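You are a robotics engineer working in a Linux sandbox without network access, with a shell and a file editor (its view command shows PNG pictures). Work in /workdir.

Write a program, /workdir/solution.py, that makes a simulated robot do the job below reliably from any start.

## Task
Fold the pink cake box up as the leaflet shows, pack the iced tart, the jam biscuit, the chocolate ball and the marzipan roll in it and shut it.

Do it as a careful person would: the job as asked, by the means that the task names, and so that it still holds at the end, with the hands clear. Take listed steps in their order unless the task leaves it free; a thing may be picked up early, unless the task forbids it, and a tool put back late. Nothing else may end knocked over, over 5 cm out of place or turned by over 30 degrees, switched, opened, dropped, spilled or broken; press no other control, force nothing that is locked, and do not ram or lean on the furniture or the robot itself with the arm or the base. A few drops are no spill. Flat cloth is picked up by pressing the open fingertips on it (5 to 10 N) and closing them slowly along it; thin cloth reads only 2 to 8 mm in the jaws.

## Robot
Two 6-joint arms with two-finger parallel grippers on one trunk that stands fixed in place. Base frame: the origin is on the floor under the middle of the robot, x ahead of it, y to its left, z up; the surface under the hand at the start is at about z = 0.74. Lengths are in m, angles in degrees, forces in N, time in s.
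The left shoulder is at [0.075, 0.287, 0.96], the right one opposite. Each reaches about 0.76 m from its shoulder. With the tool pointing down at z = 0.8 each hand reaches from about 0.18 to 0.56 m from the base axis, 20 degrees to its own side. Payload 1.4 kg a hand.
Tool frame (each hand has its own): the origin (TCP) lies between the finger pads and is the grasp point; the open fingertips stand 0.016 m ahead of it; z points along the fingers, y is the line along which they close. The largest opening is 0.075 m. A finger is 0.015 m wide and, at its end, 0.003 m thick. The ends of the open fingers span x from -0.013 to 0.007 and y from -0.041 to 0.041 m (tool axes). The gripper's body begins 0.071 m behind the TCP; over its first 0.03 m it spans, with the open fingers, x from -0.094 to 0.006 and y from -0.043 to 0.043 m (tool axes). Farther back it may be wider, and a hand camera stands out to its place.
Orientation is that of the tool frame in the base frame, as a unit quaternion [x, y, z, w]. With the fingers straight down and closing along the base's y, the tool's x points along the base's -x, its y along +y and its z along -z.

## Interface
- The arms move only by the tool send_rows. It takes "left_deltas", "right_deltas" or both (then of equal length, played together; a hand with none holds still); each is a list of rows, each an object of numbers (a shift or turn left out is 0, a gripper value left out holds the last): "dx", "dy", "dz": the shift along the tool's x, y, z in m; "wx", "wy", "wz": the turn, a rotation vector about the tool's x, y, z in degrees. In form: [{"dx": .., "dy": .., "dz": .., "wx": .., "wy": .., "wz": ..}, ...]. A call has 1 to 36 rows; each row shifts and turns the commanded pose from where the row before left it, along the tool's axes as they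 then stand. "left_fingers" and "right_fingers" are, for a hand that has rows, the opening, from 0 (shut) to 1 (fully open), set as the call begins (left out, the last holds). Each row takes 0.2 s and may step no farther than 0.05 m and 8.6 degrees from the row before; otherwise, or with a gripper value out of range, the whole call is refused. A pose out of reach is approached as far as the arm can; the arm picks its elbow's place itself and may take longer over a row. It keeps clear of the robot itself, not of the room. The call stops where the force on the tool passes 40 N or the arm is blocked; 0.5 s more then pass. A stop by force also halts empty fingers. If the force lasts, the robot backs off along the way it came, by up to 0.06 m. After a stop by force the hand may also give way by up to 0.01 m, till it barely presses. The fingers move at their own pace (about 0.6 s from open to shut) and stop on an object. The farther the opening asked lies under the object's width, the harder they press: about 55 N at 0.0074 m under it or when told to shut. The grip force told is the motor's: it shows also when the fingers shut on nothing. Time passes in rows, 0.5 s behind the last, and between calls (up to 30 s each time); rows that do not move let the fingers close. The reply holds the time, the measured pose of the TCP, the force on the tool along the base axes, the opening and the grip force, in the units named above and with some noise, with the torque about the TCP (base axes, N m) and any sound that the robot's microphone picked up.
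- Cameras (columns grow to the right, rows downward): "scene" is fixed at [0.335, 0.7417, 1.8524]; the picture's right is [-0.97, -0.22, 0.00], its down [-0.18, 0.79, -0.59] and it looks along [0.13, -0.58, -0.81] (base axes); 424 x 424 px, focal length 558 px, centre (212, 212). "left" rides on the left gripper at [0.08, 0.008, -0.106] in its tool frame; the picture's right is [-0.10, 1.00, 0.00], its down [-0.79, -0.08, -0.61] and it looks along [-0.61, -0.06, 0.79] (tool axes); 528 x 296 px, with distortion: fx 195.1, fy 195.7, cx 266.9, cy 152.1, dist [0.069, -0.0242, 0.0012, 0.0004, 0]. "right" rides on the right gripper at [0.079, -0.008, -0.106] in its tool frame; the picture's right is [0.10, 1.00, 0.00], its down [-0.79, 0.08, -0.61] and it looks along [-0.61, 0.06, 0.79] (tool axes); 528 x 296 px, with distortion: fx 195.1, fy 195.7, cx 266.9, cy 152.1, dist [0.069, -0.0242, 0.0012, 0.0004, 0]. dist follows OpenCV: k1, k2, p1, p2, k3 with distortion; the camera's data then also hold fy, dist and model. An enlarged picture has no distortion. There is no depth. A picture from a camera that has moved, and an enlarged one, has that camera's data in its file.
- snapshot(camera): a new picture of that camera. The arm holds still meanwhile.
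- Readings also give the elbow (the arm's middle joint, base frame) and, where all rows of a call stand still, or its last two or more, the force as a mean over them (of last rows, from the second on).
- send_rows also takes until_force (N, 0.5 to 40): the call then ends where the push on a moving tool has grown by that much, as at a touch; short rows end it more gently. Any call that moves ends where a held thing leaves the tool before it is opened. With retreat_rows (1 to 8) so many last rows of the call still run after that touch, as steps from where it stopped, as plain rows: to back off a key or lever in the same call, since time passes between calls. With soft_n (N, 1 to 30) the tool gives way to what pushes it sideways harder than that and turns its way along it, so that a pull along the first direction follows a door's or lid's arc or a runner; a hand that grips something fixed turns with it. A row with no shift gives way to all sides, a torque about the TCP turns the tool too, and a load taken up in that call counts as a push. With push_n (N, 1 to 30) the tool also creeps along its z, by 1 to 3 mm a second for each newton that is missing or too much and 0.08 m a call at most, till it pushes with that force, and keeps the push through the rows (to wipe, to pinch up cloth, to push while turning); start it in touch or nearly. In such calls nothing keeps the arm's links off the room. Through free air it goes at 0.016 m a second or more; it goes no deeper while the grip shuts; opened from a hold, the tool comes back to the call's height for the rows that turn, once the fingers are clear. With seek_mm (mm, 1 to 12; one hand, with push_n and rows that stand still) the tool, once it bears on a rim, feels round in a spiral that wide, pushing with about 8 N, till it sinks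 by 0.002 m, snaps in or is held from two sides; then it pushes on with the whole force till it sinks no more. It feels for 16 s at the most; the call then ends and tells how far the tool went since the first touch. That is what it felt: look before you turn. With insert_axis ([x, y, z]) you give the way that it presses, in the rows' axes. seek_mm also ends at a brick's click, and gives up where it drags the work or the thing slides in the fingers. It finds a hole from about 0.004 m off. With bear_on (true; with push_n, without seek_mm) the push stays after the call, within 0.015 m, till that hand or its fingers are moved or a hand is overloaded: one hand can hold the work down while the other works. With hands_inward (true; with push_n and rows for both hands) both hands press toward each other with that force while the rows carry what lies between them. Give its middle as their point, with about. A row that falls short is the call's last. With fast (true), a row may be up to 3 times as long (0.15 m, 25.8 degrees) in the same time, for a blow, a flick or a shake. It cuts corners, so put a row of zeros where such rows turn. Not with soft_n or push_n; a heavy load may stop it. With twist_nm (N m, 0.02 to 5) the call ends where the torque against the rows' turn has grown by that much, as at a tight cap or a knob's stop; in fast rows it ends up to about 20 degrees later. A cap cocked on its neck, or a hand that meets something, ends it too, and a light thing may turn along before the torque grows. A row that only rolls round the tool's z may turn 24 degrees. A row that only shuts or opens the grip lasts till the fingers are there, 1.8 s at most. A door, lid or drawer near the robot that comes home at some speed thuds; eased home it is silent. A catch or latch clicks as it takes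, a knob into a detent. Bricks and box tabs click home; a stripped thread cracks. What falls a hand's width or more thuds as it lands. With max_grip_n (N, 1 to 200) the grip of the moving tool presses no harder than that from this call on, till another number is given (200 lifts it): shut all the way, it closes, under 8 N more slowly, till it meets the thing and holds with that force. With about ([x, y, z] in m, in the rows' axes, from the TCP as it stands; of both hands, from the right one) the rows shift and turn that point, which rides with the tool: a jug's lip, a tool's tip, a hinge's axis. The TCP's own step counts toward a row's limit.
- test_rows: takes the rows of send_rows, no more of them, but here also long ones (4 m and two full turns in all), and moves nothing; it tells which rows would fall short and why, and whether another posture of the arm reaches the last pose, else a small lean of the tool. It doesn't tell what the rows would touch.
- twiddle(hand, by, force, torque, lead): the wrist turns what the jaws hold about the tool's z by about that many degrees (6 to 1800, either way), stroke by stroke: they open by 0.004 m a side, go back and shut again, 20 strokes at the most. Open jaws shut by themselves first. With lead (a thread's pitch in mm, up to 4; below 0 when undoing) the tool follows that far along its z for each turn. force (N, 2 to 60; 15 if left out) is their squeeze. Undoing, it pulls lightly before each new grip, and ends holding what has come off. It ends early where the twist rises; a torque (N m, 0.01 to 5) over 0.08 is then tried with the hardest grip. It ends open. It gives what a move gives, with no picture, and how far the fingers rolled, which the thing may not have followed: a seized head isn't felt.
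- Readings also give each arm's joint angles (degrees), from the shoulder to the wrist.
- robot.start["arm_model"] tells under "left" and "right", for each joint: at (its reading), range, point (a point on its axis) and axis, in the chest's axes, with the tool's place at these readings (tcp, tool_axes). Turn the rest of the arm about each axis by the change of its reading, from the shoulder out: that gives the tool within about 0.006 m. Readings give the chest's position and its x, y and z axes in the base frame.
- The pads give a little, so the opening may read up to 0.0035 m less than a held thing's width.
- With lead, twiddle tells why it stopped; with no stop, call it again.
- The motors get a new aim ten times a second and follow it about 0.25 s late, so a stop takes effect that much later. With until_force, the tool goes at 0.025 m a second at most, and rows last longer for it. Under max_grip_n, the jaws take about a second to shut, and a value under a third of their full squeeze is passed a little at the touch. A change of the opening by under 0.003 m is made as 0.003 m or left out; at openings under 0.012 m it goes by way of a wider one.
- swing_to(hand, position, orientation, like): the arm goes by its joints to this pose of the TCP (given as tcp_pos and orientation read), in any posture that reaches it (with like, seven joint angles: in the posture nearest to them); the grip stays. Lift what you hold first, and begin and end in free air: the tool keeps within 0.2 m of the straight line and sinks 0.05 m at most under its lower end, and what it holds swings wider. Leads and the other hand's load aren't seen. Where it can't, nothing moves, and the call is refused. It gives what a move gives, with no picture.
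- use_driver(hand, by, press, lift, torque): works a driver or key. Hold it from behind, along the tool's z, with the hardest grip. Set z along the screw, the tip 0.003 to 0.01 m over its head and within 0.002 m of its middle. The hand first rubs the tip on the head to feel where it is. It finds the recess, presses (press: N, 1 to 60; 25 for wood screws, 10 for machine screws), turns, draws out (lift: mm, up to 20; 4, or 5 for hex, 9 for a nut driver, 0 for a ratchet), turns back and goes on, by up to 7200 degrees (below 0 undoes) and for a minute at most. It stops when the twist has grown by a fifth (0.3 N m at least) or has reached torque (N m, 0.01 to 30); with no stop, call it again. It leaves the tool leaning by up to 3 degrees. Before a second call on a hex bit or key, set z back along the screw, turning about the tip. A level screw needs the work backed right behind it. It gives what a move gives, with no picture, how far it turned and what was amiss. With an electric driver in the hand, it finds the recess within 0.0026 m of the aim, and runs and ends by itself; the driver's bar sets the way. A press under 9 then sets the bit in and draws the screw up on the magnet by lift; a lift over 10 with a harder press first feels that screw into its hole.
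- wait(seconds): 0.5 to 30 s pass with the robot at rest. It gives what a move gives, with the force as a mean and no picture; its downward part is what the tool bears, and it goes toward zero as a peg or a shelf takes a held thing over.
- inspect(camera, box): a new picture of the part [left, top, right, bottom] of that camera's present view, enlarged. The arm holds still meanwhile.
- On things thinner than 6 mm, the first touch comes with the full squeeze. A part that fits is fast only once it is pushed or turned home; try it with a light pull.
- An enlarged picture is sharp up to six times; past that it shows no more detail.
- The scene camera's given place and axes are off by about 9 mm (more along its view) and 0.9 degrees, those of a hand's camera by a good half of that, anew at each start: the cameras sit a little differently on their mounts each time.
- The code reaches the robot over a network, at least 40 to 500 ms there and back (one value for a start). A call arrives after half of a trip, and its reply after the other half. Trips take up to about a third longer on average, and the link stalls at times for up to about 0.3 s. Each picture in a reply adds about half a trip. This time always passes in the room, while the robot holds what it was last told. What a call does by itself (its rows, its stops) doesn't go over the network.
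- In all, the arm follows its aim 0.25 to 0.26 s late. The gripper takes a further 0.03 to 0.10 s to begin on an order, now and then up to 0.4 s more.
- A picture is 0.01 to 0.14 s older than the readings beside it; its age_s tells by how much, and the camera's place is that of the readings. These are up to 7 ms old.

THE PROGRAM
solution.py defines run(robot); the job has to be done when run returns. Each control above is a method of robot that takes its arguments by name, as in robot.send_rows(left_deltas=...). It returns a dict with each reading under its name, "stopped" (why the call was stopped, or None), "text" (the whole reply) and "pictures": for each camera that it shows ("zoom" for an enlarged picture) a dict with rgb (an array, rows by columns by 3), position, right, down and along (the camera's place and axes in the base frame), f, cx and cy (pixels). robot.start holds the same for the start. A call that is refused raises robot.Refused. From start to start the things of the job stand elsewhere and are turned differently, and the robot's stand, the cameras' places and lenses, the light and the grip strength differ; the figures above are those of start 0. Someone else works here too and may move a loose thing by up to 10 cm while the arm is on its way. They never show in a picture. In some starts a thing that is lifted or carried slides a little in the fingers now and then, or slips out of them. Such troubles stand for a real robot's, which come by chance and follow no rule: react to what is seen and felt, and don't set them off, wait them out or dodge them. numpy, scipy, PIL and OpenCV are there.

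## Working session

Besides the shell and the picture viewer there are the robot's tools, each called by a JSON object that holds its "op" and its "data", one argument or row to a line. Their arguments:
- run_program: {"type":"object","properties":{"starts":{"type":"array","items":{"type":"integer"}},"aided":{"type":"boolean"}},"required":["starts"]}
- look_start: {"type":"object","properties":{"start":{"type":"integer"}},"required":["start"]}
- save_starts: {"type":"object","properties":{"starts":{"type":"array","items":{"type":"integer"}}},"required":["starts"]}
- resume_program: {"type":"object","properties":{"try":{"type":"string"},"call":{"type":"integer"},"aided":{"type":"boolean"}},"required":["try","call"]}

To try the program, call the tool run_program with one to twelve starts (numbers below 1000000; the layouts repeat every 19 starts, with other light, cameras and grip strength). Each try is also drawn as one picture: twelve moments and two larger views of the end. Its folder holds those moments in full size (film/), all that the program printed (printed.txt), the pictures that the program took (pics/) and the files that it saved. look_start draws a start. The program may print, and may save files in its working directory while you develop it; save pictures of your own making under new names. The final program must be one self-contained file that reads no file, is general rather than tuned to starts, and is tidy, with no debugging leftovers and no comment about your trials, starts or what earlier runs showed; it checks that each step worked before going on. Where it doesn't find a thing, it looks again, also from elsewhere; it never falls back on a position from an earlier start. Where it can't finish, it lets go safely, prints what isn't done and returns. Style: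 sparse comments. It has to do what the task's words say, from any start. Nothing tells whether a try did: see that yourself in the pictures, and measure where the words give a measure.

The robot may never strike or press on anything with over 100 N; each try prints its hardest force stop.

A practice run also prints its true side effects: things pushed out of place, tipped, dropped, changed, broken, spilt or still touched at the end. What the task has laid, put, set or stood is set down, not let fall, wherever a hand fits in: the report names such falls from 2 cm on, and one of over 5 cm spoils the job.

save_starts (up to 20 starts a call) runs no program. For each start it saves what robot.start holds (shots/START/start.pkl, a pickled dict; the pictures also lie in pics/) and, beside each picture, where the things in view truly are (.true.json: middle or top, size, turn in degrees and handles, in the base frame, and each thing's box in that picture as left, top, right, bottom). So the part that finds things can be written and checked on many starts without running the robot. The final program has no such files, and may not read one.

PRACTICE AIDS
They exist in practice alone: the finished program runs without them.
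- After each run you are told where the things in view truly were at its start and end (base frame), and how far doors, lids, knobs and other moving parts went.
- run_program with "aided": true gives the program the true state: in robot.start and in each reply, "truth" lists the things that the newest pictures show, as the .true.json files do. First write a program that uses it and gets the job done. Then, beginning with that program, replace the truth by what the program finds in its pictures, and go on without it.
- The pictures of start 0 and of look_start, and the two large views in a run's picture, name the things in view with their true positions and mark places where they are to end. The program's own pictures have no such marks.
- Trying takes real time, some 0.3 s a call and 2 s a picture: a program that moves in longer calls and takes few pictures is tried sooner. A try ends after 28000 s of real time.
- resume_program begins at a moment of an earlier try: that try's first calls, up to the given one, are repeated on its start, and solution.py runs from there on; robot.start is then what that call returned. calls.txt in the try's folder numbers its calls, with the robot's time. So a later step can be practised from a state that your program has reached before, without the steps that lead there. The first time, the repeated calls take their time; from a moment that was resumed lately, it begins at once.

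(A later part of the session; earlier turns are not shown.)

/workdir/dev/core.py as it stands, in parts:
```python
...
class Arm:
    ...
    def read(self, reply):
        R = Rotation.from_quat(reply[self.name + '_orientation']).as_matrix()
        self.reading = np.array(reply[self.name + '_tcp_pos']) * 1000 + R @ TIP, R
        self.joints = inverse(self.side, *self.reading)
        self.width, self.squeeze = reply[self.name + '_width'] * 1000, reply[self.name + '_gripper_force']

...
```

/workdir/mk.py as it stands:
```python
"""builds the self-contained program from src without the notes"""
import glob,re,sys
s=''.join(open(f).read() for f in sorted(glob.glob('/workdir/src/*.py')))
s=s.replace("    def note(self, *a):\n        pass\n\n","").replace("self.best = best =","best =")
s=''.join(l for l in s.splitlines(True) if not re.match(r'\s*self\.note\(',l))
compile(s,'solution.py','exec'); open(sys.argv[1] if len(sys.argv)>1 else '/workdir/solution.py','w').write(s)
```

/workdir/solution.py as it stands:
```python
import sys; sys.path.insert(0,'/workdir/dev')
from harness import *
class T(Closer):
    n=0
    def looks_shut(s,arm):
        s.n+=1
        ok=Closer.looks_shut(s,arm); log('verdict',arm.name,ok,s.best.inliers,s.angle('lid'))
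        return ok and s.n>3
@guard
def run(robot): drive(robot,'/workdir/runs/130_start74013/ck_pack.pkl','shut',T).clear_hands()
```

```bash
cd /workdir && tail -28 runs/136_start74013/log.txt | cut -c1-190; python3 - <<'E'
import re,cv2,numpy as np
ns=[int(l.split()[0]) for l in open('runs/136_start74013/log.txt') if ' end ' in l]
ims=[cv2.imread(f'runs/136_start74013/ov/{n:03d}.jpg') for n in ns]
cv2.imwrite('m.png',np.vstack([np.hstack(ims[:2]),np.hstack(ims[2:4])]))
E
```

```text
568 1012s guided l [-17.6  79.6  68.3] f [ 1.5 -4.6 -1.9] w0.0/42 | lid=52(54) tuck=154(150) lw=100(52) rt=95(89) ri=84(89) rw=89(94) | [356 132  11]  [352 135  14]
571 1018s checked l [-12.2  82.9 190.9] f [ 0.  0. -0.] w75.1/0 | lid=53(54) tuck=154(150) rt=95(89) rw=89(94) | [356 132  12]  [352 132  12]
573 1022s lowered r [-27.7  -4.1  90. ] f [0. 0. 0.] w17.3/1 | lid=56(58) tuck=154(150) rt=95(89) ri=84(89) rw=89(94) | [418 130  22]  [420 130  22]
575 1024s hover l [  3.1  55.7 152.3] f [ 0.  0. -0.] w75.1/0 | lid=56(60) tuck=154(150) rt=95(89) ri=84(89) rw=89(94) | [418 130  22]  [420 128  25]
577 1027s low r [-32.2  -3.5  70.7] f [ 0.5 -0.2 -1. ] w17.3/2 | lid=70(73) tuck=153(150) rt=95(89) ri=84(89) rw=89(94) | [421 128  23]  [420 128  25]
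579 1029s on lid l [-10.5  59.4  75.7] f [ 0.3 -0.3 -2.3] w0.0/32 | lid=73(73) tuck=153(150) rt=95(89) ri=84(89) rw=89(94) | [421 127  23]  [420 128  25]
581 1030s opened r [-34.9  -7.7  64.5] f [ 0.1 -0.4  0.9] w27.4/0 | lid=73(73) tuck=133(150) rt=95(89) ri=84(89) rw=89(94) | [425 128  25]  [420 128  25]
583 1032s out 12 r [-43.9 -11.1  66.1] f [1.3 0.8 0.5] w27.4/0 | lid=74(74) tuck=117(150) rt=95(89) ri=84(89) rw=89(94) | [426 129  26]  [420 128  25]
585 1034s out 24 r [-52.1 -11.1  73.6] f [0.5 0.6 0.8] w27.2/0 | lid=76(76) tuck=100(150) rt=95(89) rw=89(94) | [427 129  26]  [420 128  25]
587 1035s out 40 r [-64.1 -10.5  81.9] f [-0.4  0.2  1. ] w27.2/0 | lid=78(78) tuck=99(150) rt=95(89) rw=89(94) | [427 129  26]  [420 128  25]
589 1037s right off r [-60.2  -8.9 116.7] f [-0.8 -0.2  1.6] w27.2/0 | lid=78(78) tuck=99(150) rt=95(89) rw=89(94) | [427 129  26]  [420 128  25]
591 1038s 85 l [-11.8  57.4  60.4] f [-0.1  0.2 -1.4] w0.0/31 | lid=85(78) tuck=96(150) rt=95(89) rw=89(94) | [427 129  26]  [420 128  25]
593 1040s 90 l [-13.6  58.8  51.9] f [-0.4  0.3 -4.1] w0.0/31 | lid=91(78) tuck=94(150) rt=95(89) rw=89(94) | [427 129  26]  [420 128  25]
596 1054s up l [  7.3  54.7 102.4] f [ 0.  -0.  -0.8] w0.0/31 | lid=91(78) tuck=94(150) rt=95(89) ri=84(89) rw=89(94) | [427 129  26]  [420 128  25]
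599 1058s end l [  0.  171.2 130.8] f [ 0. -0. -0.] w74.7/0 | tuck=94(95) rt=95(89) ri=84(89) | [427 129  26]  [423 129  27]
verdict left True 441 88.52748084338009
601 1062s end r [ -60.6 -168.4  128.7] f [0. 0. 0.] w74.7/0 | tuck=94(95) rt=95(89) ri=84(89) | [427 129  26]  [422 130  26]
verdict right True 406 88.85403614650845
RETRY 601 Failure('the lid does not stay shut') ['shut']
612 1080s found l [-38.3  80.9 208. ] f [0. 0. 0.] w74.7/0 | lid=91(84) tuck=94(90) rt=95(89) ri=84(89) | [427 129  26]  [418 129  29]
618 1093s 85 l [-18.   64.   52.6] f [-0.7  0.8  3. ] w0.0/41 | lid=91(86) tuck=94(89) rt=95(89) ri=84(89) | [427 129  26]  [421 127  29]
620 1095s 90 l [-20.   65.9  48.8] f [ 0.2 -0.4 -4.2] w0.0/41 | lid=91(86) tuck=94(89) rt=95(89) ri=84(89) | [427 129  26]  [421 127  29]
623 1108s up l [ 3.6 57.  99.4] f [-0.2  0.4  0.7] w0.0/41 | lid=91(86) tuck=94(89) rt=95(89) ri=84(89) | [427 129  26]  [421 127  29]
626 1113s end l [ -8.3 170.  129.5] f [ 0. -0. -0.] w74.9/0 | rt=95(89) ri=84(89) | [427 129  26]  [421 128  27]
verdict left True 437 88.07894145461088
628 1118s end r [ -57.4 -161.6  130. ] f [ 0. -0.  0.] w74.7/0 | rt=95(89) ri=84(89) | [427 129  26]  [421 131  27]
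verdict right True 412 88.6475584777626
== ck shut call 628 t 1117.7
```

View /workdir/m.png

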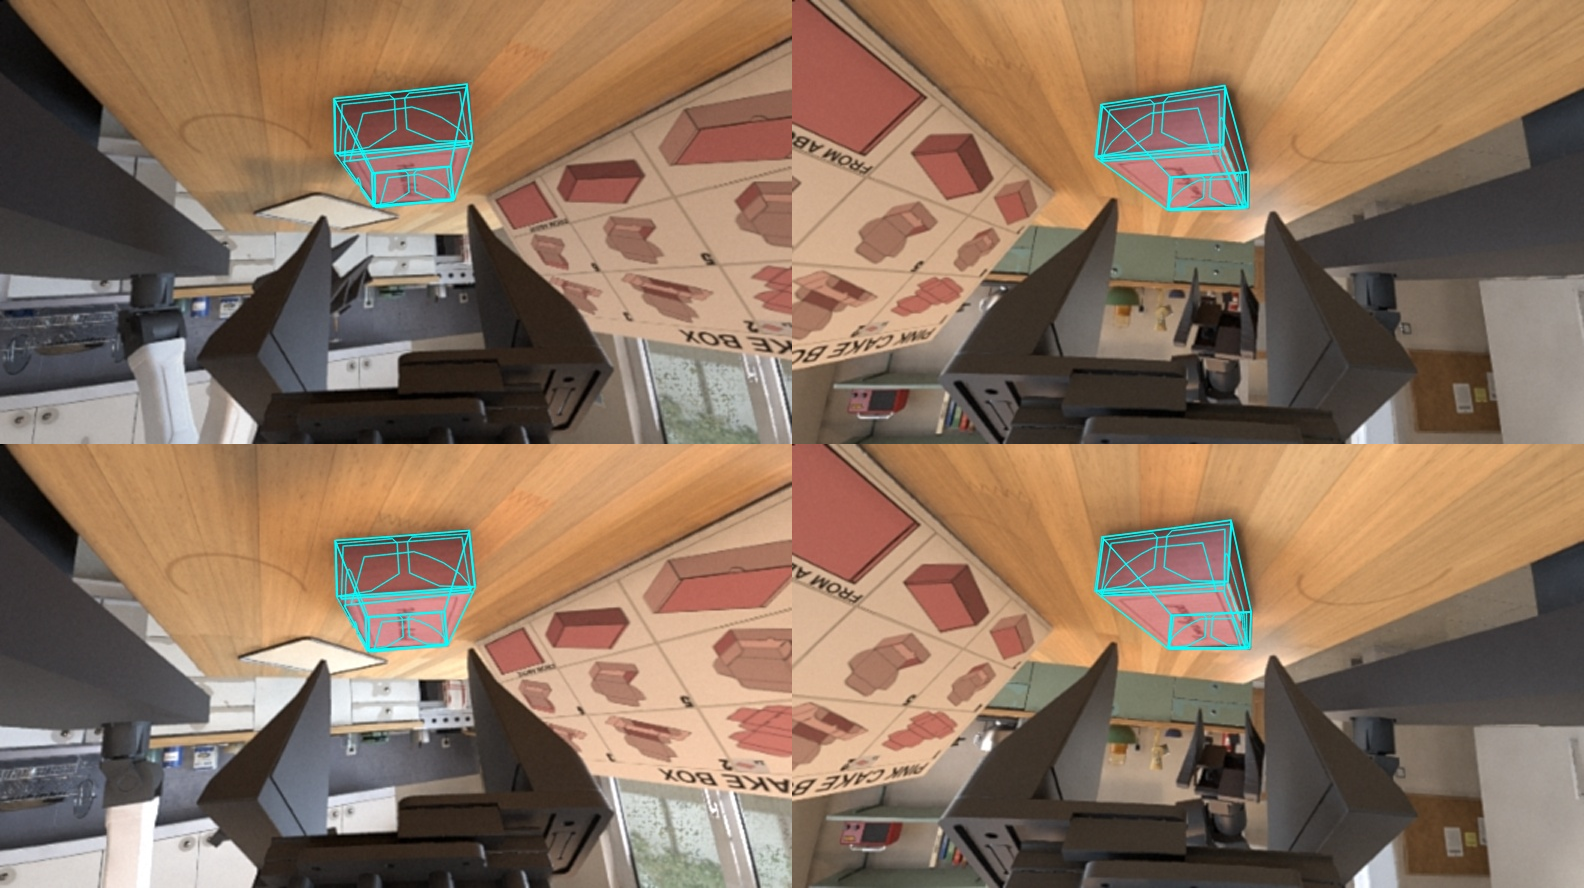

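```bash
cd /workdir && python3 mk.py && python3 lint.py solution.py | grep -v "default only"; awk 'length>120' solution.py; python3 -c "
print([77007+190*i+( (l-77007)%19) for i,l in enumerate((12,18,2,3,4,9,10,15,16,1,7,13))])"; grep -n "^ *#" solution.py | grep -v -- "-----"
```

```text
1920 lines; >120: 0 >130: 0 max 120
[77019, 77215, 77389, 77580, 77771, 77966, 78157, 78352, 78543, 78718, 78914, 79110]
166:# Each panel: its parent, a point on its crease, the crease's axis and its outline on the flat blank.
232:    # In strong light the red burns out first; it's restored from the green.
410:# Colours as yellowness, redness, lightness and speckle against the tray's.
416:# A cake's shape is a pile of (colour, rings as radius and place along its axis); the roll lies on its side.
916:        # With its lid down the box looks the same from behind.
997:# For each ear, as its sweep begins and ends: the hand's heading, where it leans and how far, and the tips' height.
1396:# The cakes are soft: the jaws stop at this force, or else at this share of a cake's width.
1881:# Each step, in words, and the flaps whose angles are in doubt after it has gone wrong.
```

```bash
cd /workdir && cp -r src bak/src_137 && cp solution.py bak/solution_137.py && python3 -c "import ast;ast.parse(open('solution.py').read())" && head -30 solution.py && grep -n "open(\|pickle\|truth\|note(" solution.py
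```

```text
"""Folds the roll-end cake box, packs the four cakes and shuts it. Lengths are in mm, angles in degrees."""
from collections import namedtuple
from itertools import product
from operator import attrgetter

import cv2
import numpy as np
from scipy.ndimage import gaussian_filter1d, map_coordinates
from scipy.spatial.distance import cdist
from scipy.spatial.transform import Rotation

X, Y, Z = np.eye(3)
O = np.zeros(3)
DOWN = np.diag([-1.0, 1.0, -1.0])
TABLE = 740.0


class Failure(Exception):
    pass


def vec(*values):
    return np.array(values, float)


def unit(v):
    return np.asarray(v, float) / np.linalg.norm(v)


def turn(rotvec):
```

{"op": "run_program", "data": {
  "starts": [77019,77215,77389,77580,77771,77966,78157,78352,78543,78718,78914,79110],
  "aided": false
}}

```text
start 77019: the program ran to its end; ended at 1162 s after 524 calls; force stops 1, the hardest at 40 N; side effects: none; picture: runs/137_start77019/film.png
truly, at the start (base frame, m): pink cake box middle [0.324, 0.172, 0.741], turned -120.0 degrees; iced tart middle [0.492, -0.21, 0.757], turned 155.0 degrees; pink cake box inside top [0.328, 0.17, 0.742], turned -120.0 degrees; jam biscuit middle [0.405, -0.17, 0.757], turned 155.0 degrees; chocolate ball middle [0.542, -0.101, 0.76], turned 155.0 degrees; marzipan roll middle [0.455, -0.061, 0.758], turned 161.0 degrees; pink cake box right outer wall middle [0.266, 0.07, 0.741], turned to 0.0 degrees (shut 90.0, open 0.0); pink cake box right wall top middle [0.252, 0.046, 0.741], turned to 0.0 degrees (shut 90.0, open 0.0); pink cake box right front ear middle [0.196, 0.114, 0.741], turned to 0.0 degrees (shut 90.0, open 0.0); pink cake box right inner wall middle [0.238, 0.022, 0.741], turned to 0.0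 degrees (shut 90.0, open 0.0); pink cake box right back ear middle [0.339, 0.031, 0.741], turned to 0.0 degrees (shut 90.0, open 0.0); pink cake box front wall middle [0.251, 0.214, 0.741], turned to 0.0 degrees (shut 90.0, open 0.0); pink cake box back wall middle [0.398, 0.129, 0.741], turned to 0.0 degrees (shut 90.0, open 0.0); cake sheet middle [0.473, -0.136, 0.745], turned 155.0 degrees; pink cake box right lid wing middle [0.421, -0.001, 0.741], turned to -0.1 degrees (shut 90.0, open 0.0); pink cake box lid middle [0.47, 0.088, 0.741], turned to -0.1 degrees (shut 90.0, open 0.0)
truly, at the end (base frame, m): pink cake box left wall top middle [0.387, 0.202, 0.793], turned to 90.2 degrees (shut 90.0, open 0.0); cake sheet middle [0.474, -0.133, 0.744], turned 155.0 degrees; pink cake box left outer wall middle [0.386, 0.204, 0.767], turned to 89.5 degrees (shut 90.0, open 0.0); pink cake box left inner wall middle [0.388, 0.2, 0.767], turned to 89.0 degrees (shut 90.0, open 0.0); pink cake box left lid wing middle [0.388, 0.196, 0.771], turned to 88.8 degrees (shut 90.0, open 0.0); pink cake box lid middle [0.424, 0.121, 0.791], turned to 90.7 degrees (shut 90.0, open 0.0); pink cake box tuck flap middle [0.374, 0.099, 0.766], turned to 94.2 degrees (shut 90.0, open 0.0); pink cake box right wall top middle [0.46, 0.04, 0.793], turned to 87.8 degrees (shut 90.0, open 0.0); pink cake box front wall middle [0.37, 0.097, 0.767], turned to 89.1 degrees (shut 90.0, open 0.0); pink cake box right outer wall middle [0.461, 0.038, 0.767], turned to 89.5 degrees (shut 90.0, open 0.0); pink cake box right lid wing middle [0.456, 0.045, 0.771], turned to 88.8 degrees (shut 90.0, open 0.0); pink cake box right inner wall middle [0.459, 0.043, 0.768], turned to 91.4 degrees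 (shut 90.0, open 0.0)
truly, parts that move: pink cake box right outer wall turns from 90 (shut) to 0 (open) degrees: 0 at the start, 0 to 90.4 on the way, 89.5 at the end; pink cake box right wall top turns from 90 (shut) to 0 (open) degrees: 0 at the start, 0 to 92.9 on the way, 87.8 at the end; pink cake box right front ear turns from 90 (shut) to 0 (open) degrees: 0 at the start, -8.1 to 148.5 on the way, 89.5 at the end; pink cake box right inner wall turns from 90 (shut) to 0 (open) degrees: 0 at the start, 0 to 106.4 on the way, 91.4 at the end; pink cake box right back ear turns from 90 (shut) to 0 (open) degrees: 0 at the start, -15.8 to 148.9 on the way, 89.5 at the end; pink cake box front wall turns from 90 (shut) to 0 (open) degrees: 0 at the start, 0 to 144.7 on the way, 89.1 at the end; pink cake box back wall turns from 90 (shut) to 0 (open) degrees: 0 at the start, -0.2 to 145.1 on the way, 91.5 at the end; pink cake box right lid wing turns from 90 (shut) to 0 (open) degrees: -0.1 at the start, -0.1 to 149.4 on the way, 88.8 at the end

start 77215: the program ran to its end; ended at 1015 s after 516 calls; force stops 0; side effects: none; picture: runs/137_start77215/film.png
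truly, at the start (base frame, m): pink cake box middle [0.466, 0.186, 0.741], turned -95.0 degrees; iced tart middle [0.513, -0.247, 0.756], turned 120.0 degrees; pink cake box inside top [0.47, 0.185, 0.742], turned -95.0 degrees; jam biscuit middle [0.465, -0.163, 0.756], turned 120.0 degrees; chocolate ball middle [0.617, -0.187, 0.759], turned 120.0 degrees; marzipan roll middle [0.569, -0.104, 0.756], turned 126.0 degrees; pink cake box right front ear middle [0.373, 0.079, 0.741], turned to -0.0 degrees (shut 90.0, open 0.0); pink cake box front wall middle [0.382, 0.193, 0.741], turned to 0.0 degrees (shut 90.0, open 0.0); pink cake box right outer wall middle [0.456, 0.069, 0.741], turned to -0.0 degrees (shut 90.0, open 0.0); pink cake box right wall top middle [0.453, 0.041, 0.741], turned to 0.0 degrees (shut 90.0, open 0.0); pink cake box right inner wall middle [0.451, 0.013, 0.741], turned to 0.0 degrees (shut 90.0, open 0.0); pink cake box left front ear middle [0.394, 0.307, 0.741], turned to -0.0 degrees (shut 90.0, open 0.0); cake sheet middle [0.541, -0.175, 0.744], turned 120.0 degrees; pink cake box right back ear middle [0.538, 0.064, 0.741], turned to 0.0 degrees (shut 90.0, open 0.0); pink cake box left outer wall middle [0.477, 0.302, 0.741], turned to -0.0 degrees (shut 90.0, open 0.0); pink cake box back wall middle [0.55, 0.178, 0.741], turned to -0.0 degrees (shut 90.0, open 0.0)
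truly, at the end (base frame, m): pink cake box left wall top middle [0.379, 0.213, 0.793], turned to 89.8 degrees (shut 90.0, open 0.0); pink cake box left outer wall middle [0.378, 0.215, 0.767], turned to 89.5 degrees (shut 90.0, open 0.0); pink cake box left lid wing middle [0.38, 0.207, 0.771], turned to 88.8 degrees (shut 90.0, open 0.0); cake sheet middle [0.541, -0.175, 0.744], turned 120.0 degrees; pink cake box lid middle [0.419, 0.134, 0.791], turned to 90.7 degrees (shut 90.0, open 0.0); pink cake box back wall middle [0.471, 0.16, 0.767], turned to 91.5 degrees (shut 90.0, open 0.0); pink cake box tuck flap middle [0.371, 0.109, 0.766], turned to 94.4 degrees (shut 90.0, open 0.0); pink cake box front wall middle [0.367, 0.107, 0.767], turned to 89.1 degrees (shut 90.0, open 0.0); pink cake box right wall top middle [0.46, 0.055, 0.793], turned to 87.0 degrees (shut 90.0, open 0.0); pink cake box right outer wall middle [0.461, 0.053, 0.767], turned to 89.5 degrees (shut 90.0, open 0.0); pink cake box right lid wing middle [0.456, 0.059, 0.771], turned to 88.9 degrees (shut 90.0, open 0.0); pink cake box right inner wall middle [0.459, 0.057, 0.768], turned to 92.2 degrees (shut 90.0, open 0.0)
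truly, parts that move: pink cake box right front ear turns from 90 (shut) to 0 (open) degrees: -0 at the start, -7.9 to 144.5 on the way, 89.5 at the end; pink cake box front wall turns from 90 (shut) to 0 (open) degrees: 0 at the start, 0 to 144.5 on the way, 89.1 at the end; pink cake box right outer wall turns from 90 (shut) to 0 (open) degrees: -0 at the start, -0 to 90.4 on the way, 89.5 at the end; pink cake box right wall top turns from 90 (shut) to 0 (open) degrees: 0 at the start, -0.2 to 94 on the way, 87 at the end; pink cake box right inner wall turns from 90 (shut) to 0 (open) degrees: 0 at the start, -0.1 to 106.7 on the way, 92.2 at the end; pink cake box left front ear turns from 90 (shut) to 0 (open) degrees: -0 at the start, -7.9 to 148.6 on the way, 89.5 at the end; pink cake box right back ear turns from 90 (shut) to 0 (open) degrees: 0 at the start, -19.1 to 155.4 on the way, 89.5 at the end; pink cake box left outer wall turns from 90 (shut) to 0 (open) degrees: -0 at the start, -0 to 90.5 on the way, 89.5 at the end

start 77389: the program ran to its end; ended at 1039 s after 515 calls; force stops 0; side effects: none; picture: runs/137_start77389/film.png
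truly, at the start (base frame, m): pink cake box middle [0.37, 0.208, 0.741], turned -114.0 degrees; iced tart middle [0.441, -0.298, 0.756], turned 111.0 degrees; pink cake box inside top [0.374, 0.207, 0.742], turned -114.0 degrees; jam biscuit middle [0.407, -0.208, 0.756], turned 111.0 degrees; chocolate ball middle [0.553, -0.255, 0.759], turned 111.0 degrees; marzipan roll middle [0.519, -0.166, 0.756], turned 117.0 degrees; pink cake box right inner wall middle [0.301, 0.05, 0.741], turned to 0.0 degrees (shut 90.0, open 0.0); pink cake box right wall top middle [0.312, 0.075, 0.741], turned to 0.0 degrees (shut 90.0, open 0.0); pink cake box right front ear middle [0.249, 0.137, 0.741], turned to -0.0 degrees (shut 90.0, open 0.0); pink cake box right outer wall middle [0.323, 0.101, 0.741], turned to -0.0 degrees (shut 90.0, open 0.0); pink cake box right back ear middle [0.401, 0.071, 0.741], turned to 0.0 degrees (shut 90.0, open 0.0); pink cake box front wall middle [0.293, 0.242, 0.741], turned to 0.0 degrees (shut 90.0, open 0.0); pink cake box back wall middle [0.448, 0.175, 0.741], turned to -0.0 degrees (shut 90.0, open 0.0); pink cake box right lid wing middle [0.485, 0.047, 0.741], turned to 0.0 degrees (shut 90.0, open 0.0); pink cake box lid middle [0.524, 0.141, 0.741], turned to 0.0 degrees (shut 90.0, open 0.0); pink cake box left front ear middle [0.34, 0.346, 0.741], turned to -0.0 degrees (shut 90.0, open 0.0)
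truly, at the end (base frame, m): cake sheet middle [0.48, -0.232, 0.744], turned 111.0 degrees; pink cake box left wall top middle [0.37, 0.219, 0.793], turned to 89.0 degrees (shut 90.0, open 0.0); pink cake box left outer wall middle [0.369, 0.221, 0.767], turned to 89.5 degrees (shut 90.0, open 0.0); pink cake box left lid wing middle [0.371, 0.213, 0.771], turned to 88.8 degrees (shut 90.0, open 0.0); pink cake box lid middle [0.415, 0.142, 0.791], turned to 90.7 degrees (shut 90.0, open 0.0); pink cake box tuck flap middle [0.368, 0.114, 0.766], turned to 94.3 degrees (shut 90.0, open 0.0); pink cake box front wall middle [0.364, 0.112, 0.767], turned to 89.1 degrees (shut 90.0, open 0.0); pink cake box right wall top middle [0.46, 0.066, 0.793], turned to 91.4 degrees (shut 90.0, open 0.0); pink cake box right outer wall middle [0.461, 0.064, 0.767], turned to 89.5 degrees (shut 90.0, open 0.0)
truly, parts that move: pink cake box right inner wall turns from 90 (shut) to 0 (open) degrees: 0 at the start, -0.2 to 108.6 on the way, 87.8 at the end; pink cake box right wall top turns from 90 (shut) to 0 (open) degrees: 0 at the start, -0.3 to 103.7 on the way, 91.4 at the end; pink cake box right front ear turns from 90 (shut) to 0 (open) degrees: -0 at the start, -9.8 to 149 on the way, 89.5 at the end; pink cake box right outer wall turns from 90 (shut) to 0 (open) degrees: -0 at the start, -0.1 to 90.5 on the way, 89.5 at the end; pink cake box right back ear turns from 90 (shut) to 0 (open) degrees: 0 at the start, -6.7 to 149.4 on the way, 89.5 at the end; pink cake box front wall turns from 90 (shut) to 0 (open) degrees: 0 at the start, 0 to 145.5 on the way, 89.1 at the end; pink cake box back wall turns from 90 (shut) to 0 (open) degrees: -0 at the start, -0.2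 to 140.9 on the way, 91.5 at the end; pink cake box right lid wing turns from 90 (shut) to 0 (open) degrees: 0 at the start, 0 to 152.1 on the way, 89.5 at the end

start 77580: the program ran to its end; ended at 1132 s after 515 calls; force stops 0; side effects: none; picture: runs/137_start77580/film.png
truly, at the start (base frame, m): pink cake box middle [0.323, 0.16, 0.741], turned -58.0 degrees; iced tart middle [0.476, -0.259, 0.756], turned 148.0 degrees; pink cake box inside top [0.326, 0.162, 0.742], turned -58.0 degrees; jam biscuit middle [0.394, -0.209, 0.756], turned 148.0 degrees; chocolate ball middle [0.539, -0.158, 0.759], turned 148.0 degrees; marzipan roll middle [0.458, -0.107, 0.756], turned 154.0 degrees; pink cake box front wall middle [0.251, 0.116, 0.741], turned to 0.0 degrees (shut 90.0, open 0.0); pink cake box right front ear middle [0.312, 0.02, 0.741], turned to -0.0 degrees (shut 90.0, open 0.0); pink cake box right outer wall middle [0.384, 0.061, 0.741], turned to -0.0 degrees (shut 90.0, open 0.0); pink cake box right wall top middle [0.399, 0.036, 0.741], turned to 0.0 degrees (shut 90.0, open 0.0); pink cake box right inner wall middle [0.414, 0.013, 0.741], turned to 0.0 degrees (shut 90.0, open 0.0); pink cake box left front ear middle [0.192, 0.214, 0.741], turned to -0.0 degrees (shut 90.0, open 0.0); pink cake box right back ear middle [0.453, 0.107, 0.741], turned to 0.0 degrees (shut 90.0, open 0.0); pink cake box back wall middle [0.395, 0.205, 0.741], turned to -0.0 degrees (shut 90.0, open 0.0); pink cake box left outer wall middle [0.261, 0.26, 0.741], turned to -0.0 degrees (shut 90.0, open 0.0); pink cake box left wall top middle [0.247, 0.284, 0.741], turned to 0.0 degrees (shut 90.0, open 0.0)
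truly, at the end (base frame, m): pink cake box left wall top middle [0.369, 0.216, 0.793], turned to 90.0 degrees (shut 90.0, open 0.0); cake sheet middle [0.467, -0.183, 0.744], turned 148.0 degrees; pink cake box left outer wall middle [0.368, 0.218, 0.767], turned to 89.5 degrees (shut 90.0, open 0.0); pink cake box lid middle [0.407, 0.136, 0.791], turned to 90.9 degrees (shut 90.0, open 0.0); pink cake box tuck flap middle [0.359, 0.113, 0.766], turned to 99.1 degrees (shut 90.0, open 0.0); pink cake box front wall middle [0.354, 0.111, 0.767], turned to 89.2 degrees (shut 90.0, open 0.0); pink cake box right wall top middle [0.445, 0.056, 0.793], turned to 88.9 degrees (shut 90.0, open 0.0); pink cake box right outer wall middle [0.446, 0.054, 0.767], turned to 89.5 degrees (shut 90.0, open 0.0); pink cake box right lid wing middle [0.44, 0.061, 0.771], turned to 91.5 degrees (shut 90.0, open 0.0); pink cake box right inner wall middle [0.444, 0.058, 0.768], turned to 90.3 degrees (shut 90.0, open 0.0)
truly, parts that move: pink cake box front wall turns from 90 (shut) to 0 (open) degrees: 0 at the start, 0 to 144.8 on the way, 89.2 at the end; pink cake box right front ear turns from 90 (shut) to 0 (open) degrees: -0 at the start, -8.3 to 147.8 on the way, 89.5 at the end; pink cake box right outer wall turns from 90 (shut) to 0 (open) degrees: -0 at the start, -0 to 90.5 on the way, 89.5 at the end; pink cake box right wall top turns from 90 (shut) to 0 (open) degrees: 0 at the start, -0.4 to 99.6 on the way, 88.9 at the end; pink cake box right inner wall turns from 90 (shut) to 0 (open) degrees: 0 at the start, -0.2 to 106.6 on the way, 90.3 at the end; pink cake box left front ear turns from 90 (shut) to 0 (open) degrees: -0 at the start, -8.3 to 149.9 on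 the way, 89.5 at the end; pink cake box right back ear turns from 90 (shut) to 0 (open) degrees: 0 at the start, -10.4 to 151.8 on the way, 89.5 at the end; pink cake box back wall turns from 90 (shut) to 0 (open) degrees: -0 at the start, -0.1 to 142.7 on the way, 91.5 at the end

start 77771: the program ran to its end; ended at 954 s after 499 calls; force stops 0; side effects: none; picture: runs/137_start77771/film.png
truly, at the start (base frame, m): pink cake box middle [0.306, 0.146, 0.741], turned -55.0 degrees; iced tart middle [0.321, -0.196, 0.756], turned -14.0 degrees; pink cake box inside top [0.309, 0.148, 0.742], turned -55.0 degrees; jam biscuit middle [0.414, -0.219, 0.756], turned -14.0 degrees; chocolate ball middle [0.292, -0.313, 0.759], turned -14.0 degrees; marzipan roll middle [0.386, -0.336, 0.756], turned -8.0 degrees; cake sheet middle [0.353, -0.266, 0.744], turned -14.0 degrees; pink cake box front wall middle [0.237, 0.098, 0.741], turned to 0.0 degrees (shut 90.0, open 0.0); pink cake box right front ear middle [0.302, 0.005, 0.741], turned to -0.0 degrees (shut 90.0, open 0.0); pink cake box right outer wall middle [0.372, 0.049, 0.741], turned to -0.0 degrees (shut 90.0, open 0.0); pink cake box right wall top middle [0.388, 0.026, 0.741], turned to 0.0 degrees (shut 90.0, open 0.0); pink cake box right inner wall middle [0.404, 0.003, 0.741], turned to 0.0 degrees (shut 90.0, open 0.0); pink cake box right back ear middle [0.439, 0.099, 0.741], turned to 0.0 degrees (shut 90.0, open 0.0); pink cake box back wall middle [0.376, 0.194, 0.741], turned to -0.0 degrees (shut 90.0, open 0.0); pink cake box left front ear middle [0.173, 0.192, 0.741], turned to -0.0 degrees (shut 90.0, open 0.0); pink cake box left outer wall middle [0.239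, 0.242, 0.741], turned to -0.0 degrees (shut 90.0, open 0.0)
truly, at the end (base frame, m): cake sheet middle [0.353, -0.266, 0.744], turned -14.0 degrees; pink cake box left wall top middle [0.398, 0.207, 0.793], turned to 88.7 degrees (shut 90.0, open 0.0); pink cake box left outer wall middle [0.397, 0.209, 0.767], turned to 89.5 degrees (shut 90.0, open 0.0); pink cake box left inner wall middle [0.399, 0.205, 0.768], turned to 90.5 degrees (shut 90.0, open 0.0); pink cake box lid middle [0.436, 0.127, 0.791], turned to 90.7 degrees (shut 90.0, open 0.0); pink cake box tuck flap middle [0.386, 0.104, 0.766], turned to 94.2 degrees (shut 90.0, open 0.0); pink cake box front wall middle [0.383, 0.102, 0.767], turned to 89.1 degrees (shut 90.0, open 0.0); pink cake box right wall top middle [0.474, 0.047, 0.793], turned to 88.1 degrees (shut 90.0, open 0.0); pink cake box right outer wall middle [0.475, 0.045, 0.767], turned to 89.5 degrees (shut 90.0, open 0.0); pink cake box right lid wing middle [0.47, 0.052, 0.771], turned to 90.3 degrees (shut 90.0, open 0.0); pink cake box right inner wall middle [0.473, 0.05, 0.768], turned to 91.1 degrees (shut 90.0, open 0.0)
truly, parts that move: pink cake box front wall turns from 90 (shut) to 0 (open) degrees: 0 at the start, 0 to 144.5 on the way, 89.1 at the end; pink cake box right front ear turns from 90 (shut) to 0 (open) degrees: -0 at the start, -7.8 to 148 on the way, 89.5 at the end; pink cake box right outer wall turns from 90 (shut) to 0 (open) degrees: -0 at the start, -0 to 90.5 on the way, 89.5 at the end; pink cake box right wall top turns from 90 (shut) to 0 (open) degrees: 0 at the start, -0.1 to 103.2 on the way, 88.1 at the end; pink cake box right inner wall turns from 90 (shut) to 0 (open) degrees: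 0 at the start, -0.1 to 110.4 on the way, 91.1 at the end; pink cake box right back ear turns from 90 (shut) to 0 (open) degrees: 0 at the start, -12.3 to 146.9 on the way, 89.5 at the end; pink cake box back wall turns from 90 (shut) to 0 (open) degrees: -0 at the start, -0.2 to 143.6 on the way, 91.5 at the end; pink cake box left front ear turns from 90 (shut) to 0 (open) degrees: -0 at the start, -7.8 to 150.8 on the way, 89.5 at the end

start 77966: the program ran to its end; ended at 1144 s after 518 calls; force stops 0; side effects: none; picture: runs/137_start77966/film.png
truly, at the start (base frame, m): pink cake box middle [0.344, 0.248, 0.741], turned -80.0 degrees; iced tart middle [0.216, -0.127, 0.756], turned 2.0 degrees; pink cake box inside top [0.348, 0.248, 0.742], turned -80.0 degrees; jam biscuit middle [0.312, -0.123, 0.756], turned 2.0 degrees; chocolate ball middle [0.221, -0.247, 0.759], turned 2.0 degrees; marzipan roll middle [0.317, -0.243, 0.756], turned 8.0 degrees; cake sheet middle [0.266, -0.185, 0.744], turned 2.0 degrees; pink cake box right front ear middle [0.281, 0.121, 0.741], turned to -0.0 degrees (shut 90.0, open 0.0); pink cake box right wall top middle [0.368, 0.104, 0.741], turned to 0.0 degrees (shut 90.0, open 0.0); pink cake box right outer wall middle [0.363, 0.132, 0.741], turned to -0.0 degrees (shut 90.0, open 0.0); pink cake box right inner wall middle [0.373, 0.077, 0.741], turned to 0.0 degrees (shut 90.0, open 0.0); pink cake box front wall middle [0.261, 0.234, 0.741], turned to 0.0 degrees (shut 90.0, open 0.0); pink cake box right back ear middle [0.445, 0.149, 0.741], turned to 0.0 degrees (shut 90.0, open 0.0); pink cake box back wall middle [0.427, 0.262, 0.741], turned to -0.0 degrees (shut 90.0,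 open 0.0); pink cake box left front ear middle [0.243, 0.346, 0.741], turned to -0.0 degrees (shut 90.0, open 0.0); pink cake box left outer wall middle [0.324, 0.363, 0.741], turned to -0.0 degrees (shut 90.0, open 0.0)
truly, at the end (base frame, m): cake sheet middle [0.266, -0.185, 0.744], turned 2.0 degrees; pink cake box left wall top middle [0.385, 0.217, 0.793], turned to 89.9 degrees (shut 90.0, open 0.0); pink cake box left outer wall middle [0.384, 0.219, 0.767], turned to 89.5 degrees (shut 90.0, open 0.0); pink cake box left inner wall middle [0.387, 0.214, 0.767], turned to 89.3 degrees (shut 90.0, open 0.0); pink cake box lid middle [0.429, 0.14, 0.791], turned to 90.6 degrees (shut 90.0, open 0.0); pink cake box tuck flap middle [0.381, 0.112, 0.766], turned to 92.7 degrees (shut 90.0, open 0.0); pink cake box front wall middle [0.378, 0.111, 0.767], turned to 89.1 degrees (shut 90.0, open 0.0); pink cake box right wall top middle [0.474, 0.063, 0.793], turned to 90.6 degrees (shut 90.0, open 0.0)
truly, parts that move: pink cake box right front ear turns from 90 (shut) to 0 (open) degrees: -0 at the start, -8.9 to 145.1 on the way, 89.5 at the end; pink cake box right wall top turns from 90 (shut) to 0 (open) degrees: 0 at the start, -0.2 to 102 on the way, 90.6 at the end; pink cake box right outer wall turns from 90 (shut) to 0 (open) degrees: -0 at the start, -0 to 90.4 on the way, 89.5 at the end; pink cake box right inner wall turns from 90 (shut) to 0 (open) degrees: 0 at the start, -0.1 to 105.1 on the way, 88.6 at the end; pink cake box front wall turns from 90 (shut) to 0 (open) degrees: 0 at the start, 0 to 145.1 on the way, 89.1 at the end; pink cake box right back ear turns from 90 (shut) to 0 (open) degrees: 0 at the start, -9.6 to 150.6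 on the way, 89.5 at the end; pink cake box back wall turns from 90 (shut) to 0 (open) degrees: -0 at the start, -0.1 to 142.3 on the way, 91.5 at the end; pink cake box left front ear turns from 90 (shut) to 0 (open) degrees: -0 at the start, -8.9 to 150.1 on the way, 89.5 at the end

start 78157: the program ran to its end; ended at 1006 s after 512 calls; force stops 0; side effects: none; picture: runs/137_start78157/film.png
truly, at the start (base frame, m): pink cake box middle [0.304, 0.107, 0.741], turned -93.0 degrees; iced tart middle [0.414, -0.267, 0.756], turned 144.0 degrees; pink cake box inside top [0.308, 0.107, 0.742], turned -93.0 degrees; jam biscuit middle [0.336, -0.211, 0.756], turned 144.0 degrees; chocolate ball middle [0.484, -0.17, 0.759], turned 144.0 degrees; marzipan roll middle [0.406, -0.114, 0.756], turned 150.0 degrees; pink cake box right inner wall middle [0.296, -0.066, 0.741], turned to 0.0 degrees (shut 90.0, open 0.0); cake sheet middle [0.41, -0.191, 0.744], turned 144.0 degrees; pink cake box right wall top middle [0.297, -0.038, 0.741], turned to 0.0 degrees (shut 90.0, open 0.0); pink cake box front wall middle [0.22, 0.112, 0.741], turned to 0.0 degrees (shut 90.0, open 0.0); pink cake box right front ear middle [0.216, -0.002, 0.741], turned to -0.0 degrees (shut 90.0, open 0.0); pink cake box right outer wall middle [0.298, -0.009, 0.741], turned to -0.0 degrees (shut 90.0, open 0.0); pink cake box right back ear middle [0.381, -0.01, 0.741], turned to 0.0 degrees (shut 90.0, open 0.0); pink cake box back wall middle [0.388, 0.103, 0.741], turned to -0.0 degrees (shut 90.0, open 0.0); pink cake box left front ear middle [0.227, 0.225, 0.741], turned to -0.0 degrees (shut 90.0, open 0.0); pink cake box left outer wall middle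 [0.31, 0.224, 0.741], turned to -0.0 degrees (shut 90.0, open 0.0)
truly, at the end (base frame, m): cake sheet middle [0.41, -0.191, 0.744], turned 144.0 degrees; pink cake box left wall top middle [0.362, 0.229, 0.793], turned to 89.1 degrees (shut 90.0, open 0.0); pink cake box left outer wall middle [0.361, 0.231, 0.767], turned to 89.5 degrees (shut 90.0, open 0.0); pink cake box lid middle [0.405, 0.151, 0.791], turned to 90.7 degrees (shut 90.0, open 0.0); pink cake box tuck flap middle [0.358, 0.125, 0.766], turned to 95.4 degrees (shut 90.0, open 0.0); pink cake box front wall middle [0.354, 0.123, 0.767], turned to 89.1 degrees (shut 90.0, open 0.0); pink cake box right wall top middle [0.448, 0.074, 0.793], turned to 87.5 degrees (shut 90.0, open 0.0)
truly, parts that move: pink cake box right inner wall turns from 90 (shut) to 0 (open) degrees: 0 at the start, -0.3 to 107.5 on the way, 91.7 at the end; pink cake box right wall top turns from 90 (shut) to 0 (open) degrees: 0 at the start, -0.4 to 101.7 on the way, 87.5 at the end; pink cake box front wall turns from 90 (shut) to 0 (open) degrees: 0 at the start, 0 to 145.9 on the way, 89.1 at the end; pink cake box right front ear turns from 90 (shut) to 0 (open) degrees: -0 at the start, -10.5 to 151.9 on the way, 89.5 at the end; pink cake box right outer wall turns from 90 (shut) to 0 (open) degrees: -0 at the start, -0 to 90.5 on the way, 89.5 at the end; pink cake box right back ear turns from 90 (shut) to 0 (open) degrees: 0 at the start, -5.7 to 150.6 on the way, 89.5 at the end; pink cake box back wall turns from 90 (shut) to 0 (open) degrees: -0 at the start, -0.2 to 140.3 on the way, 91.5 at the end; pink cake box left front ear turns from 90 (shut) to 0 (open) degrees: -0 at the start, -10.5 to 146.5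 on the way, 89.5 at the end

start 78352: the program ran to its end; ended at 932 s after 488 calls; force stops 0; side effects: none; picture: runs/137_start78352/film.png
truly, at the start (base frame, m): pink cake box middle [0.35, 0.167, 0.741], turned -110.0 degrees; iced tart middle [0.341, -0.169, 0.756], turned -36.0 degrees; pink cake box inside top [0.354, 0.166, 0.742], turned -110.0 degrees; jam biscuit middle [0.419, -0.226, 0.756], turned -36.0 degrees; chocolate ball middle [0.271, -0.266, 0.759], turned -36.0 degrees; marzipan roll middle [0.348, -0.323, 0.756], turned -30.0 degrees; cake sheet middle [0.345, -0.246, 0.744], turned -36.0 degrees; pink cake box right wall top middle [0.302, 0.03, 0.741], turned to 0.0 degrees (shut 90.0, open 0.0); pink cake box right inner wall middle [0.292, 0.004, 0.741], turned to 0.0 degrees (shut 90.0, open 0.0); pink cake box right outer wall middle [0.311, 0.057, 0.741], turned to -0.0 degrees (shut 90.0, open 0.0); pink cake box right front ear middle [0.234, 0.087, 0.741], turned to -0.0 degrees (shut 90.0, open 0.0); pink cake box right back ear middle [0.39, 0.032, 0.741], turned to 0.0 degrees (shut 90.0, open 0.0); pink cake box front wall middle [0.271, 0.195, 0.741], turned to 0.0 degrees (shut 90.0, open 0.0); pink cake box back wall middle [0.43, 0.139, 0.741], turned to -0.0 degrees (shut 90.0, open 0.0); pink cake box right lid wing middle [0.477, 0.014, 0.741], turned to 0.0 degrees (shut 90.0, open 0.0); pink cake box lid middle [0.509, 0.111, 0.741], turned to -0.0 degrees (shut 90.0, open 0.0)
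truly, at the end (base frame, m): cake sheet middle [0.345, -0.246, 0.744], turned -36.0 degrees; pink cake box left wall top middle [0.387, 0.213, 0.793], turned to 91.7 degrees (shut 90.0, open 0.0); pink cake box left outer wall middle [0.386, 0.215, 0.767], turned to 89.5 degrees (shut 90.0, open 0.0); pink cake box left inner wall middle [0.388, 0.21, 0.767], turned to 87.5 degrees (shut 90.0, open 0.0); pink cake box left lid wing middle [0.388, 0.207, 0.771], turned to 88.8 degrees (shut 90.0, open 0.0); pink cake box lid middle [0.427, 0.134, 0.791], turned to 90.7 degrees (shut 90.0, open 0.0); pink cake box tuck flap middle [0.378, 0.109, 0.766], turned to 94.7 degrees (shut 90.0, open 0.0); pink cake box front wall middle [0.375, 0.107, 0.767], turned to 89.1 degrees (shut 90.0, open 0.0); pink cake box right wall top middle [0.467, 0.055, 0.793], turned to 89.0 degrees (shut 90.0, open 0.0); pink cake box right outer wall middle [0.468, 0.053, 0.767], turned to 89.5 degrees (shut 90.0, open 0.0); pink cake box right lid wing middle [0.462, 0.061, 0.771], turned to 94.3 degrees (shut 90.0, open 0.0); pink cake box right inner wall middle [0.466, 0.057, 0.768], turned to 90.2 degrees (shut 90.0, open 0.0)
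truly, parts that move: pink cake box right wall top turns from 90 (shut) to 0 (open) degrees: 0 at the start, 0 to 103.6 on the way, 89 at the end; pink cake box right inner wall turns from 90 (shut) to 0 (open) degrees: 0 at the start, 0 to 106.2 on the way, 90.2 at the end; pink cake box right outer wall turns from 90 (shut) to 0 (open) degrees: -0 at the start, -0 to 90.5 on the way, 89.5 at the end; pink cake box right front ear turns from 90 (shut) to 0 (open) degrees: -0 at the start, -8.8 to 149.4 on the way, 89.5 at the end; pink cake box right back ear turns from 90 (shut) to 0 (open) degrees: 0 at the start, -13.4 to 155 on the way, 89.5 at the end; pink cake box front wall turns from 90 (shut) to 0 (open) degrees: 0 at the start, 0 to 145 on the way, 89.1 at the end; pink cake box back wall turns from 90 (shut) to 0 (open) degrees: -0 at the start, -0.2 to 144.2 on the way, 91.5 at the end; pink cake box right lid wing turns from 90 (shut) to 0 (open) degrees: 0 at the start, 0 to 160.1 on the way, 94.3 at the end

start 78543: the program ran to its end; ended at 928 s after 502 calls; force stops 0; side effects: none; picture: runs/137_start78543/film.png
truly, at the start (base frame, m): pink cake box middle [0.458, 0.169, 0.741], turned -88.0 degrees; iced tart middle [0.51, -0.221, 0.756], turned 95.0 degrees; pink cake box inside top [0.462, 0.169, 0.742], turned -88.0 degrees; jam biscuit middle [0.501, -0.125, 0.756], turned 95.0 degrees; chocolate ball middle [0.629, -0.209, 0.759], turned 95.0 degrees; marzipan roll middle [0.62, -0.114, 0.756], turned 101.0 degrees; pink cake box right front ear middle [0.378, 0.053, 0.741], turned to -0.0 degrees (shut 90.0, open 0.0); pink cake box front wall middle [0.374, 0.167, 0.741], turned to 0.0 degrees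 (shut 90.0, open 0.0); pink cake box right outer wall middle [0.461, 0.052, 0.741], turned to -0.0 degrees (shut 90.0, open 0.0); pink cake box right wall top middle [0.462, 0.024, 0.741], turned to 0.0 degrees (shut 90.0, open 0.0); pink cake box right inner wall middle [0.463, -0.004, 0.741], turned to 0.0 degrees (shut 90.0, open 0.0); pink cake box left front ear middle [0.372, 0.281, 0.741], turned to -0.0 degrees (shut 90.0, open 0.0); pink cake box right back ear middle [0.544, 0.057, 0.741], turned to 0.0 degrees (shut 90.0, open 0.0); pink cake box left outer wall middle [0.455, 0.286, 0.741], turned to -0.0 degrees (shut 90.0, open 0.0); pink cake box back wall middle [0.543, 0.171, 0.741], turned to -0.0 degrees (shut 90.0, open 0.0); pink cake box left wall top middle [0.454, 0.314, 0.741], turned to 0.0 degrees (shut 90.0, open 0.0)
truly, at the end (base frame, m): pink cake box left wall top middle [0.373, 0.186, 0.793], turned to 88.5 degrees (shut 90.0, open 0.0); pink cake box left outer wall middle [0.372, 0.189, 0.767], turned to 89.5 degrees (shut 90.0, open 0.0); pink cake box left inner wall middle [0.374, 0.184, 0.768], turned to 90.7 degrees (shut 90.0, open 0.0); cake sheet middle [0.566, -0.167, 0.744], turned 95.0 degrees; pink cake box right wall top middle [0.44, 0.022, 0.793], turned to 91.3 degrees (shut 90.0, open 0.0); pink cake box right outer wall middle [0.441, 0.02, 0.767], turned to 89.5 degrees (shut 90.0, open 0.0); pink cake box lid middle [0.406, 0.104, 0.791], turned to 90.9 degrees (shut 90.0, open 0.0); pink cake box right lid wing middle [0.436, 0.027, 0.771], turned to 90.3 degrees (shut 90.0, open 0.0); pink cake box right inner wall middle [0.439, 0.025, 0.767], turned to 87.9 degrees (shut 90.0, open 0.0); pink cake box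 tuck flap middle [0.358, 0.084, 0.766], turned to 98.7 degrees (shut 90.0, open 0.0); pink cake box front wall middle [0.352, 0.082, 0.767], turned to 89.2 degrees (shut 90.0, open 0.0)
truly, parts that move: pink cake box right front ear turns from 90 (shut) to 0 (open) degrees: -0 at the start, -8.4 to 152.9 on the way, 89.5 at the end; pink cake box front wall turns from 90 (shut) to 0 (open) degrees: 0 at the start, 0 to 144.8 on the way, 89.2 at the end; pink cake box right outer wall turns from 90 (shut) to 0 (open) degrees: -0 at the start, -0.2 to 90.5 on the way, 89.5 at the end; pink cake box right wall top turns from 90 (shut) to 0 (open) degrees: 0 at the start, 0 to 100.3 on the way, 91.3 at the end; pink cake box right inner wall turns from 90 (shut) to 0 (open) degrees: 0 at the start, 0 to 106.9 on the way, 87.9 at the end; pink cake box left front ear turns from 90 (shut) to 0 (open) degrees: -0 at the start, -8.4 to 148.9 on the way, 89.5 at the end; pink cake box right back ear turns from 90 (shut) to 0 (open) degrees: 0 at the start, -14.9 to 150.5 on the way, 89.5 at the end; pink cake box left outer wall turns from 90 (shut) to 0 (open) degrees: -0 at the start, -0 to 90.5 on the way, 89.5 at the end

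start 78718: the program ran to its end; ended at 893 s after 486 calls; force stops 0; side effects: none; picture: runs/137_start78718/film.png
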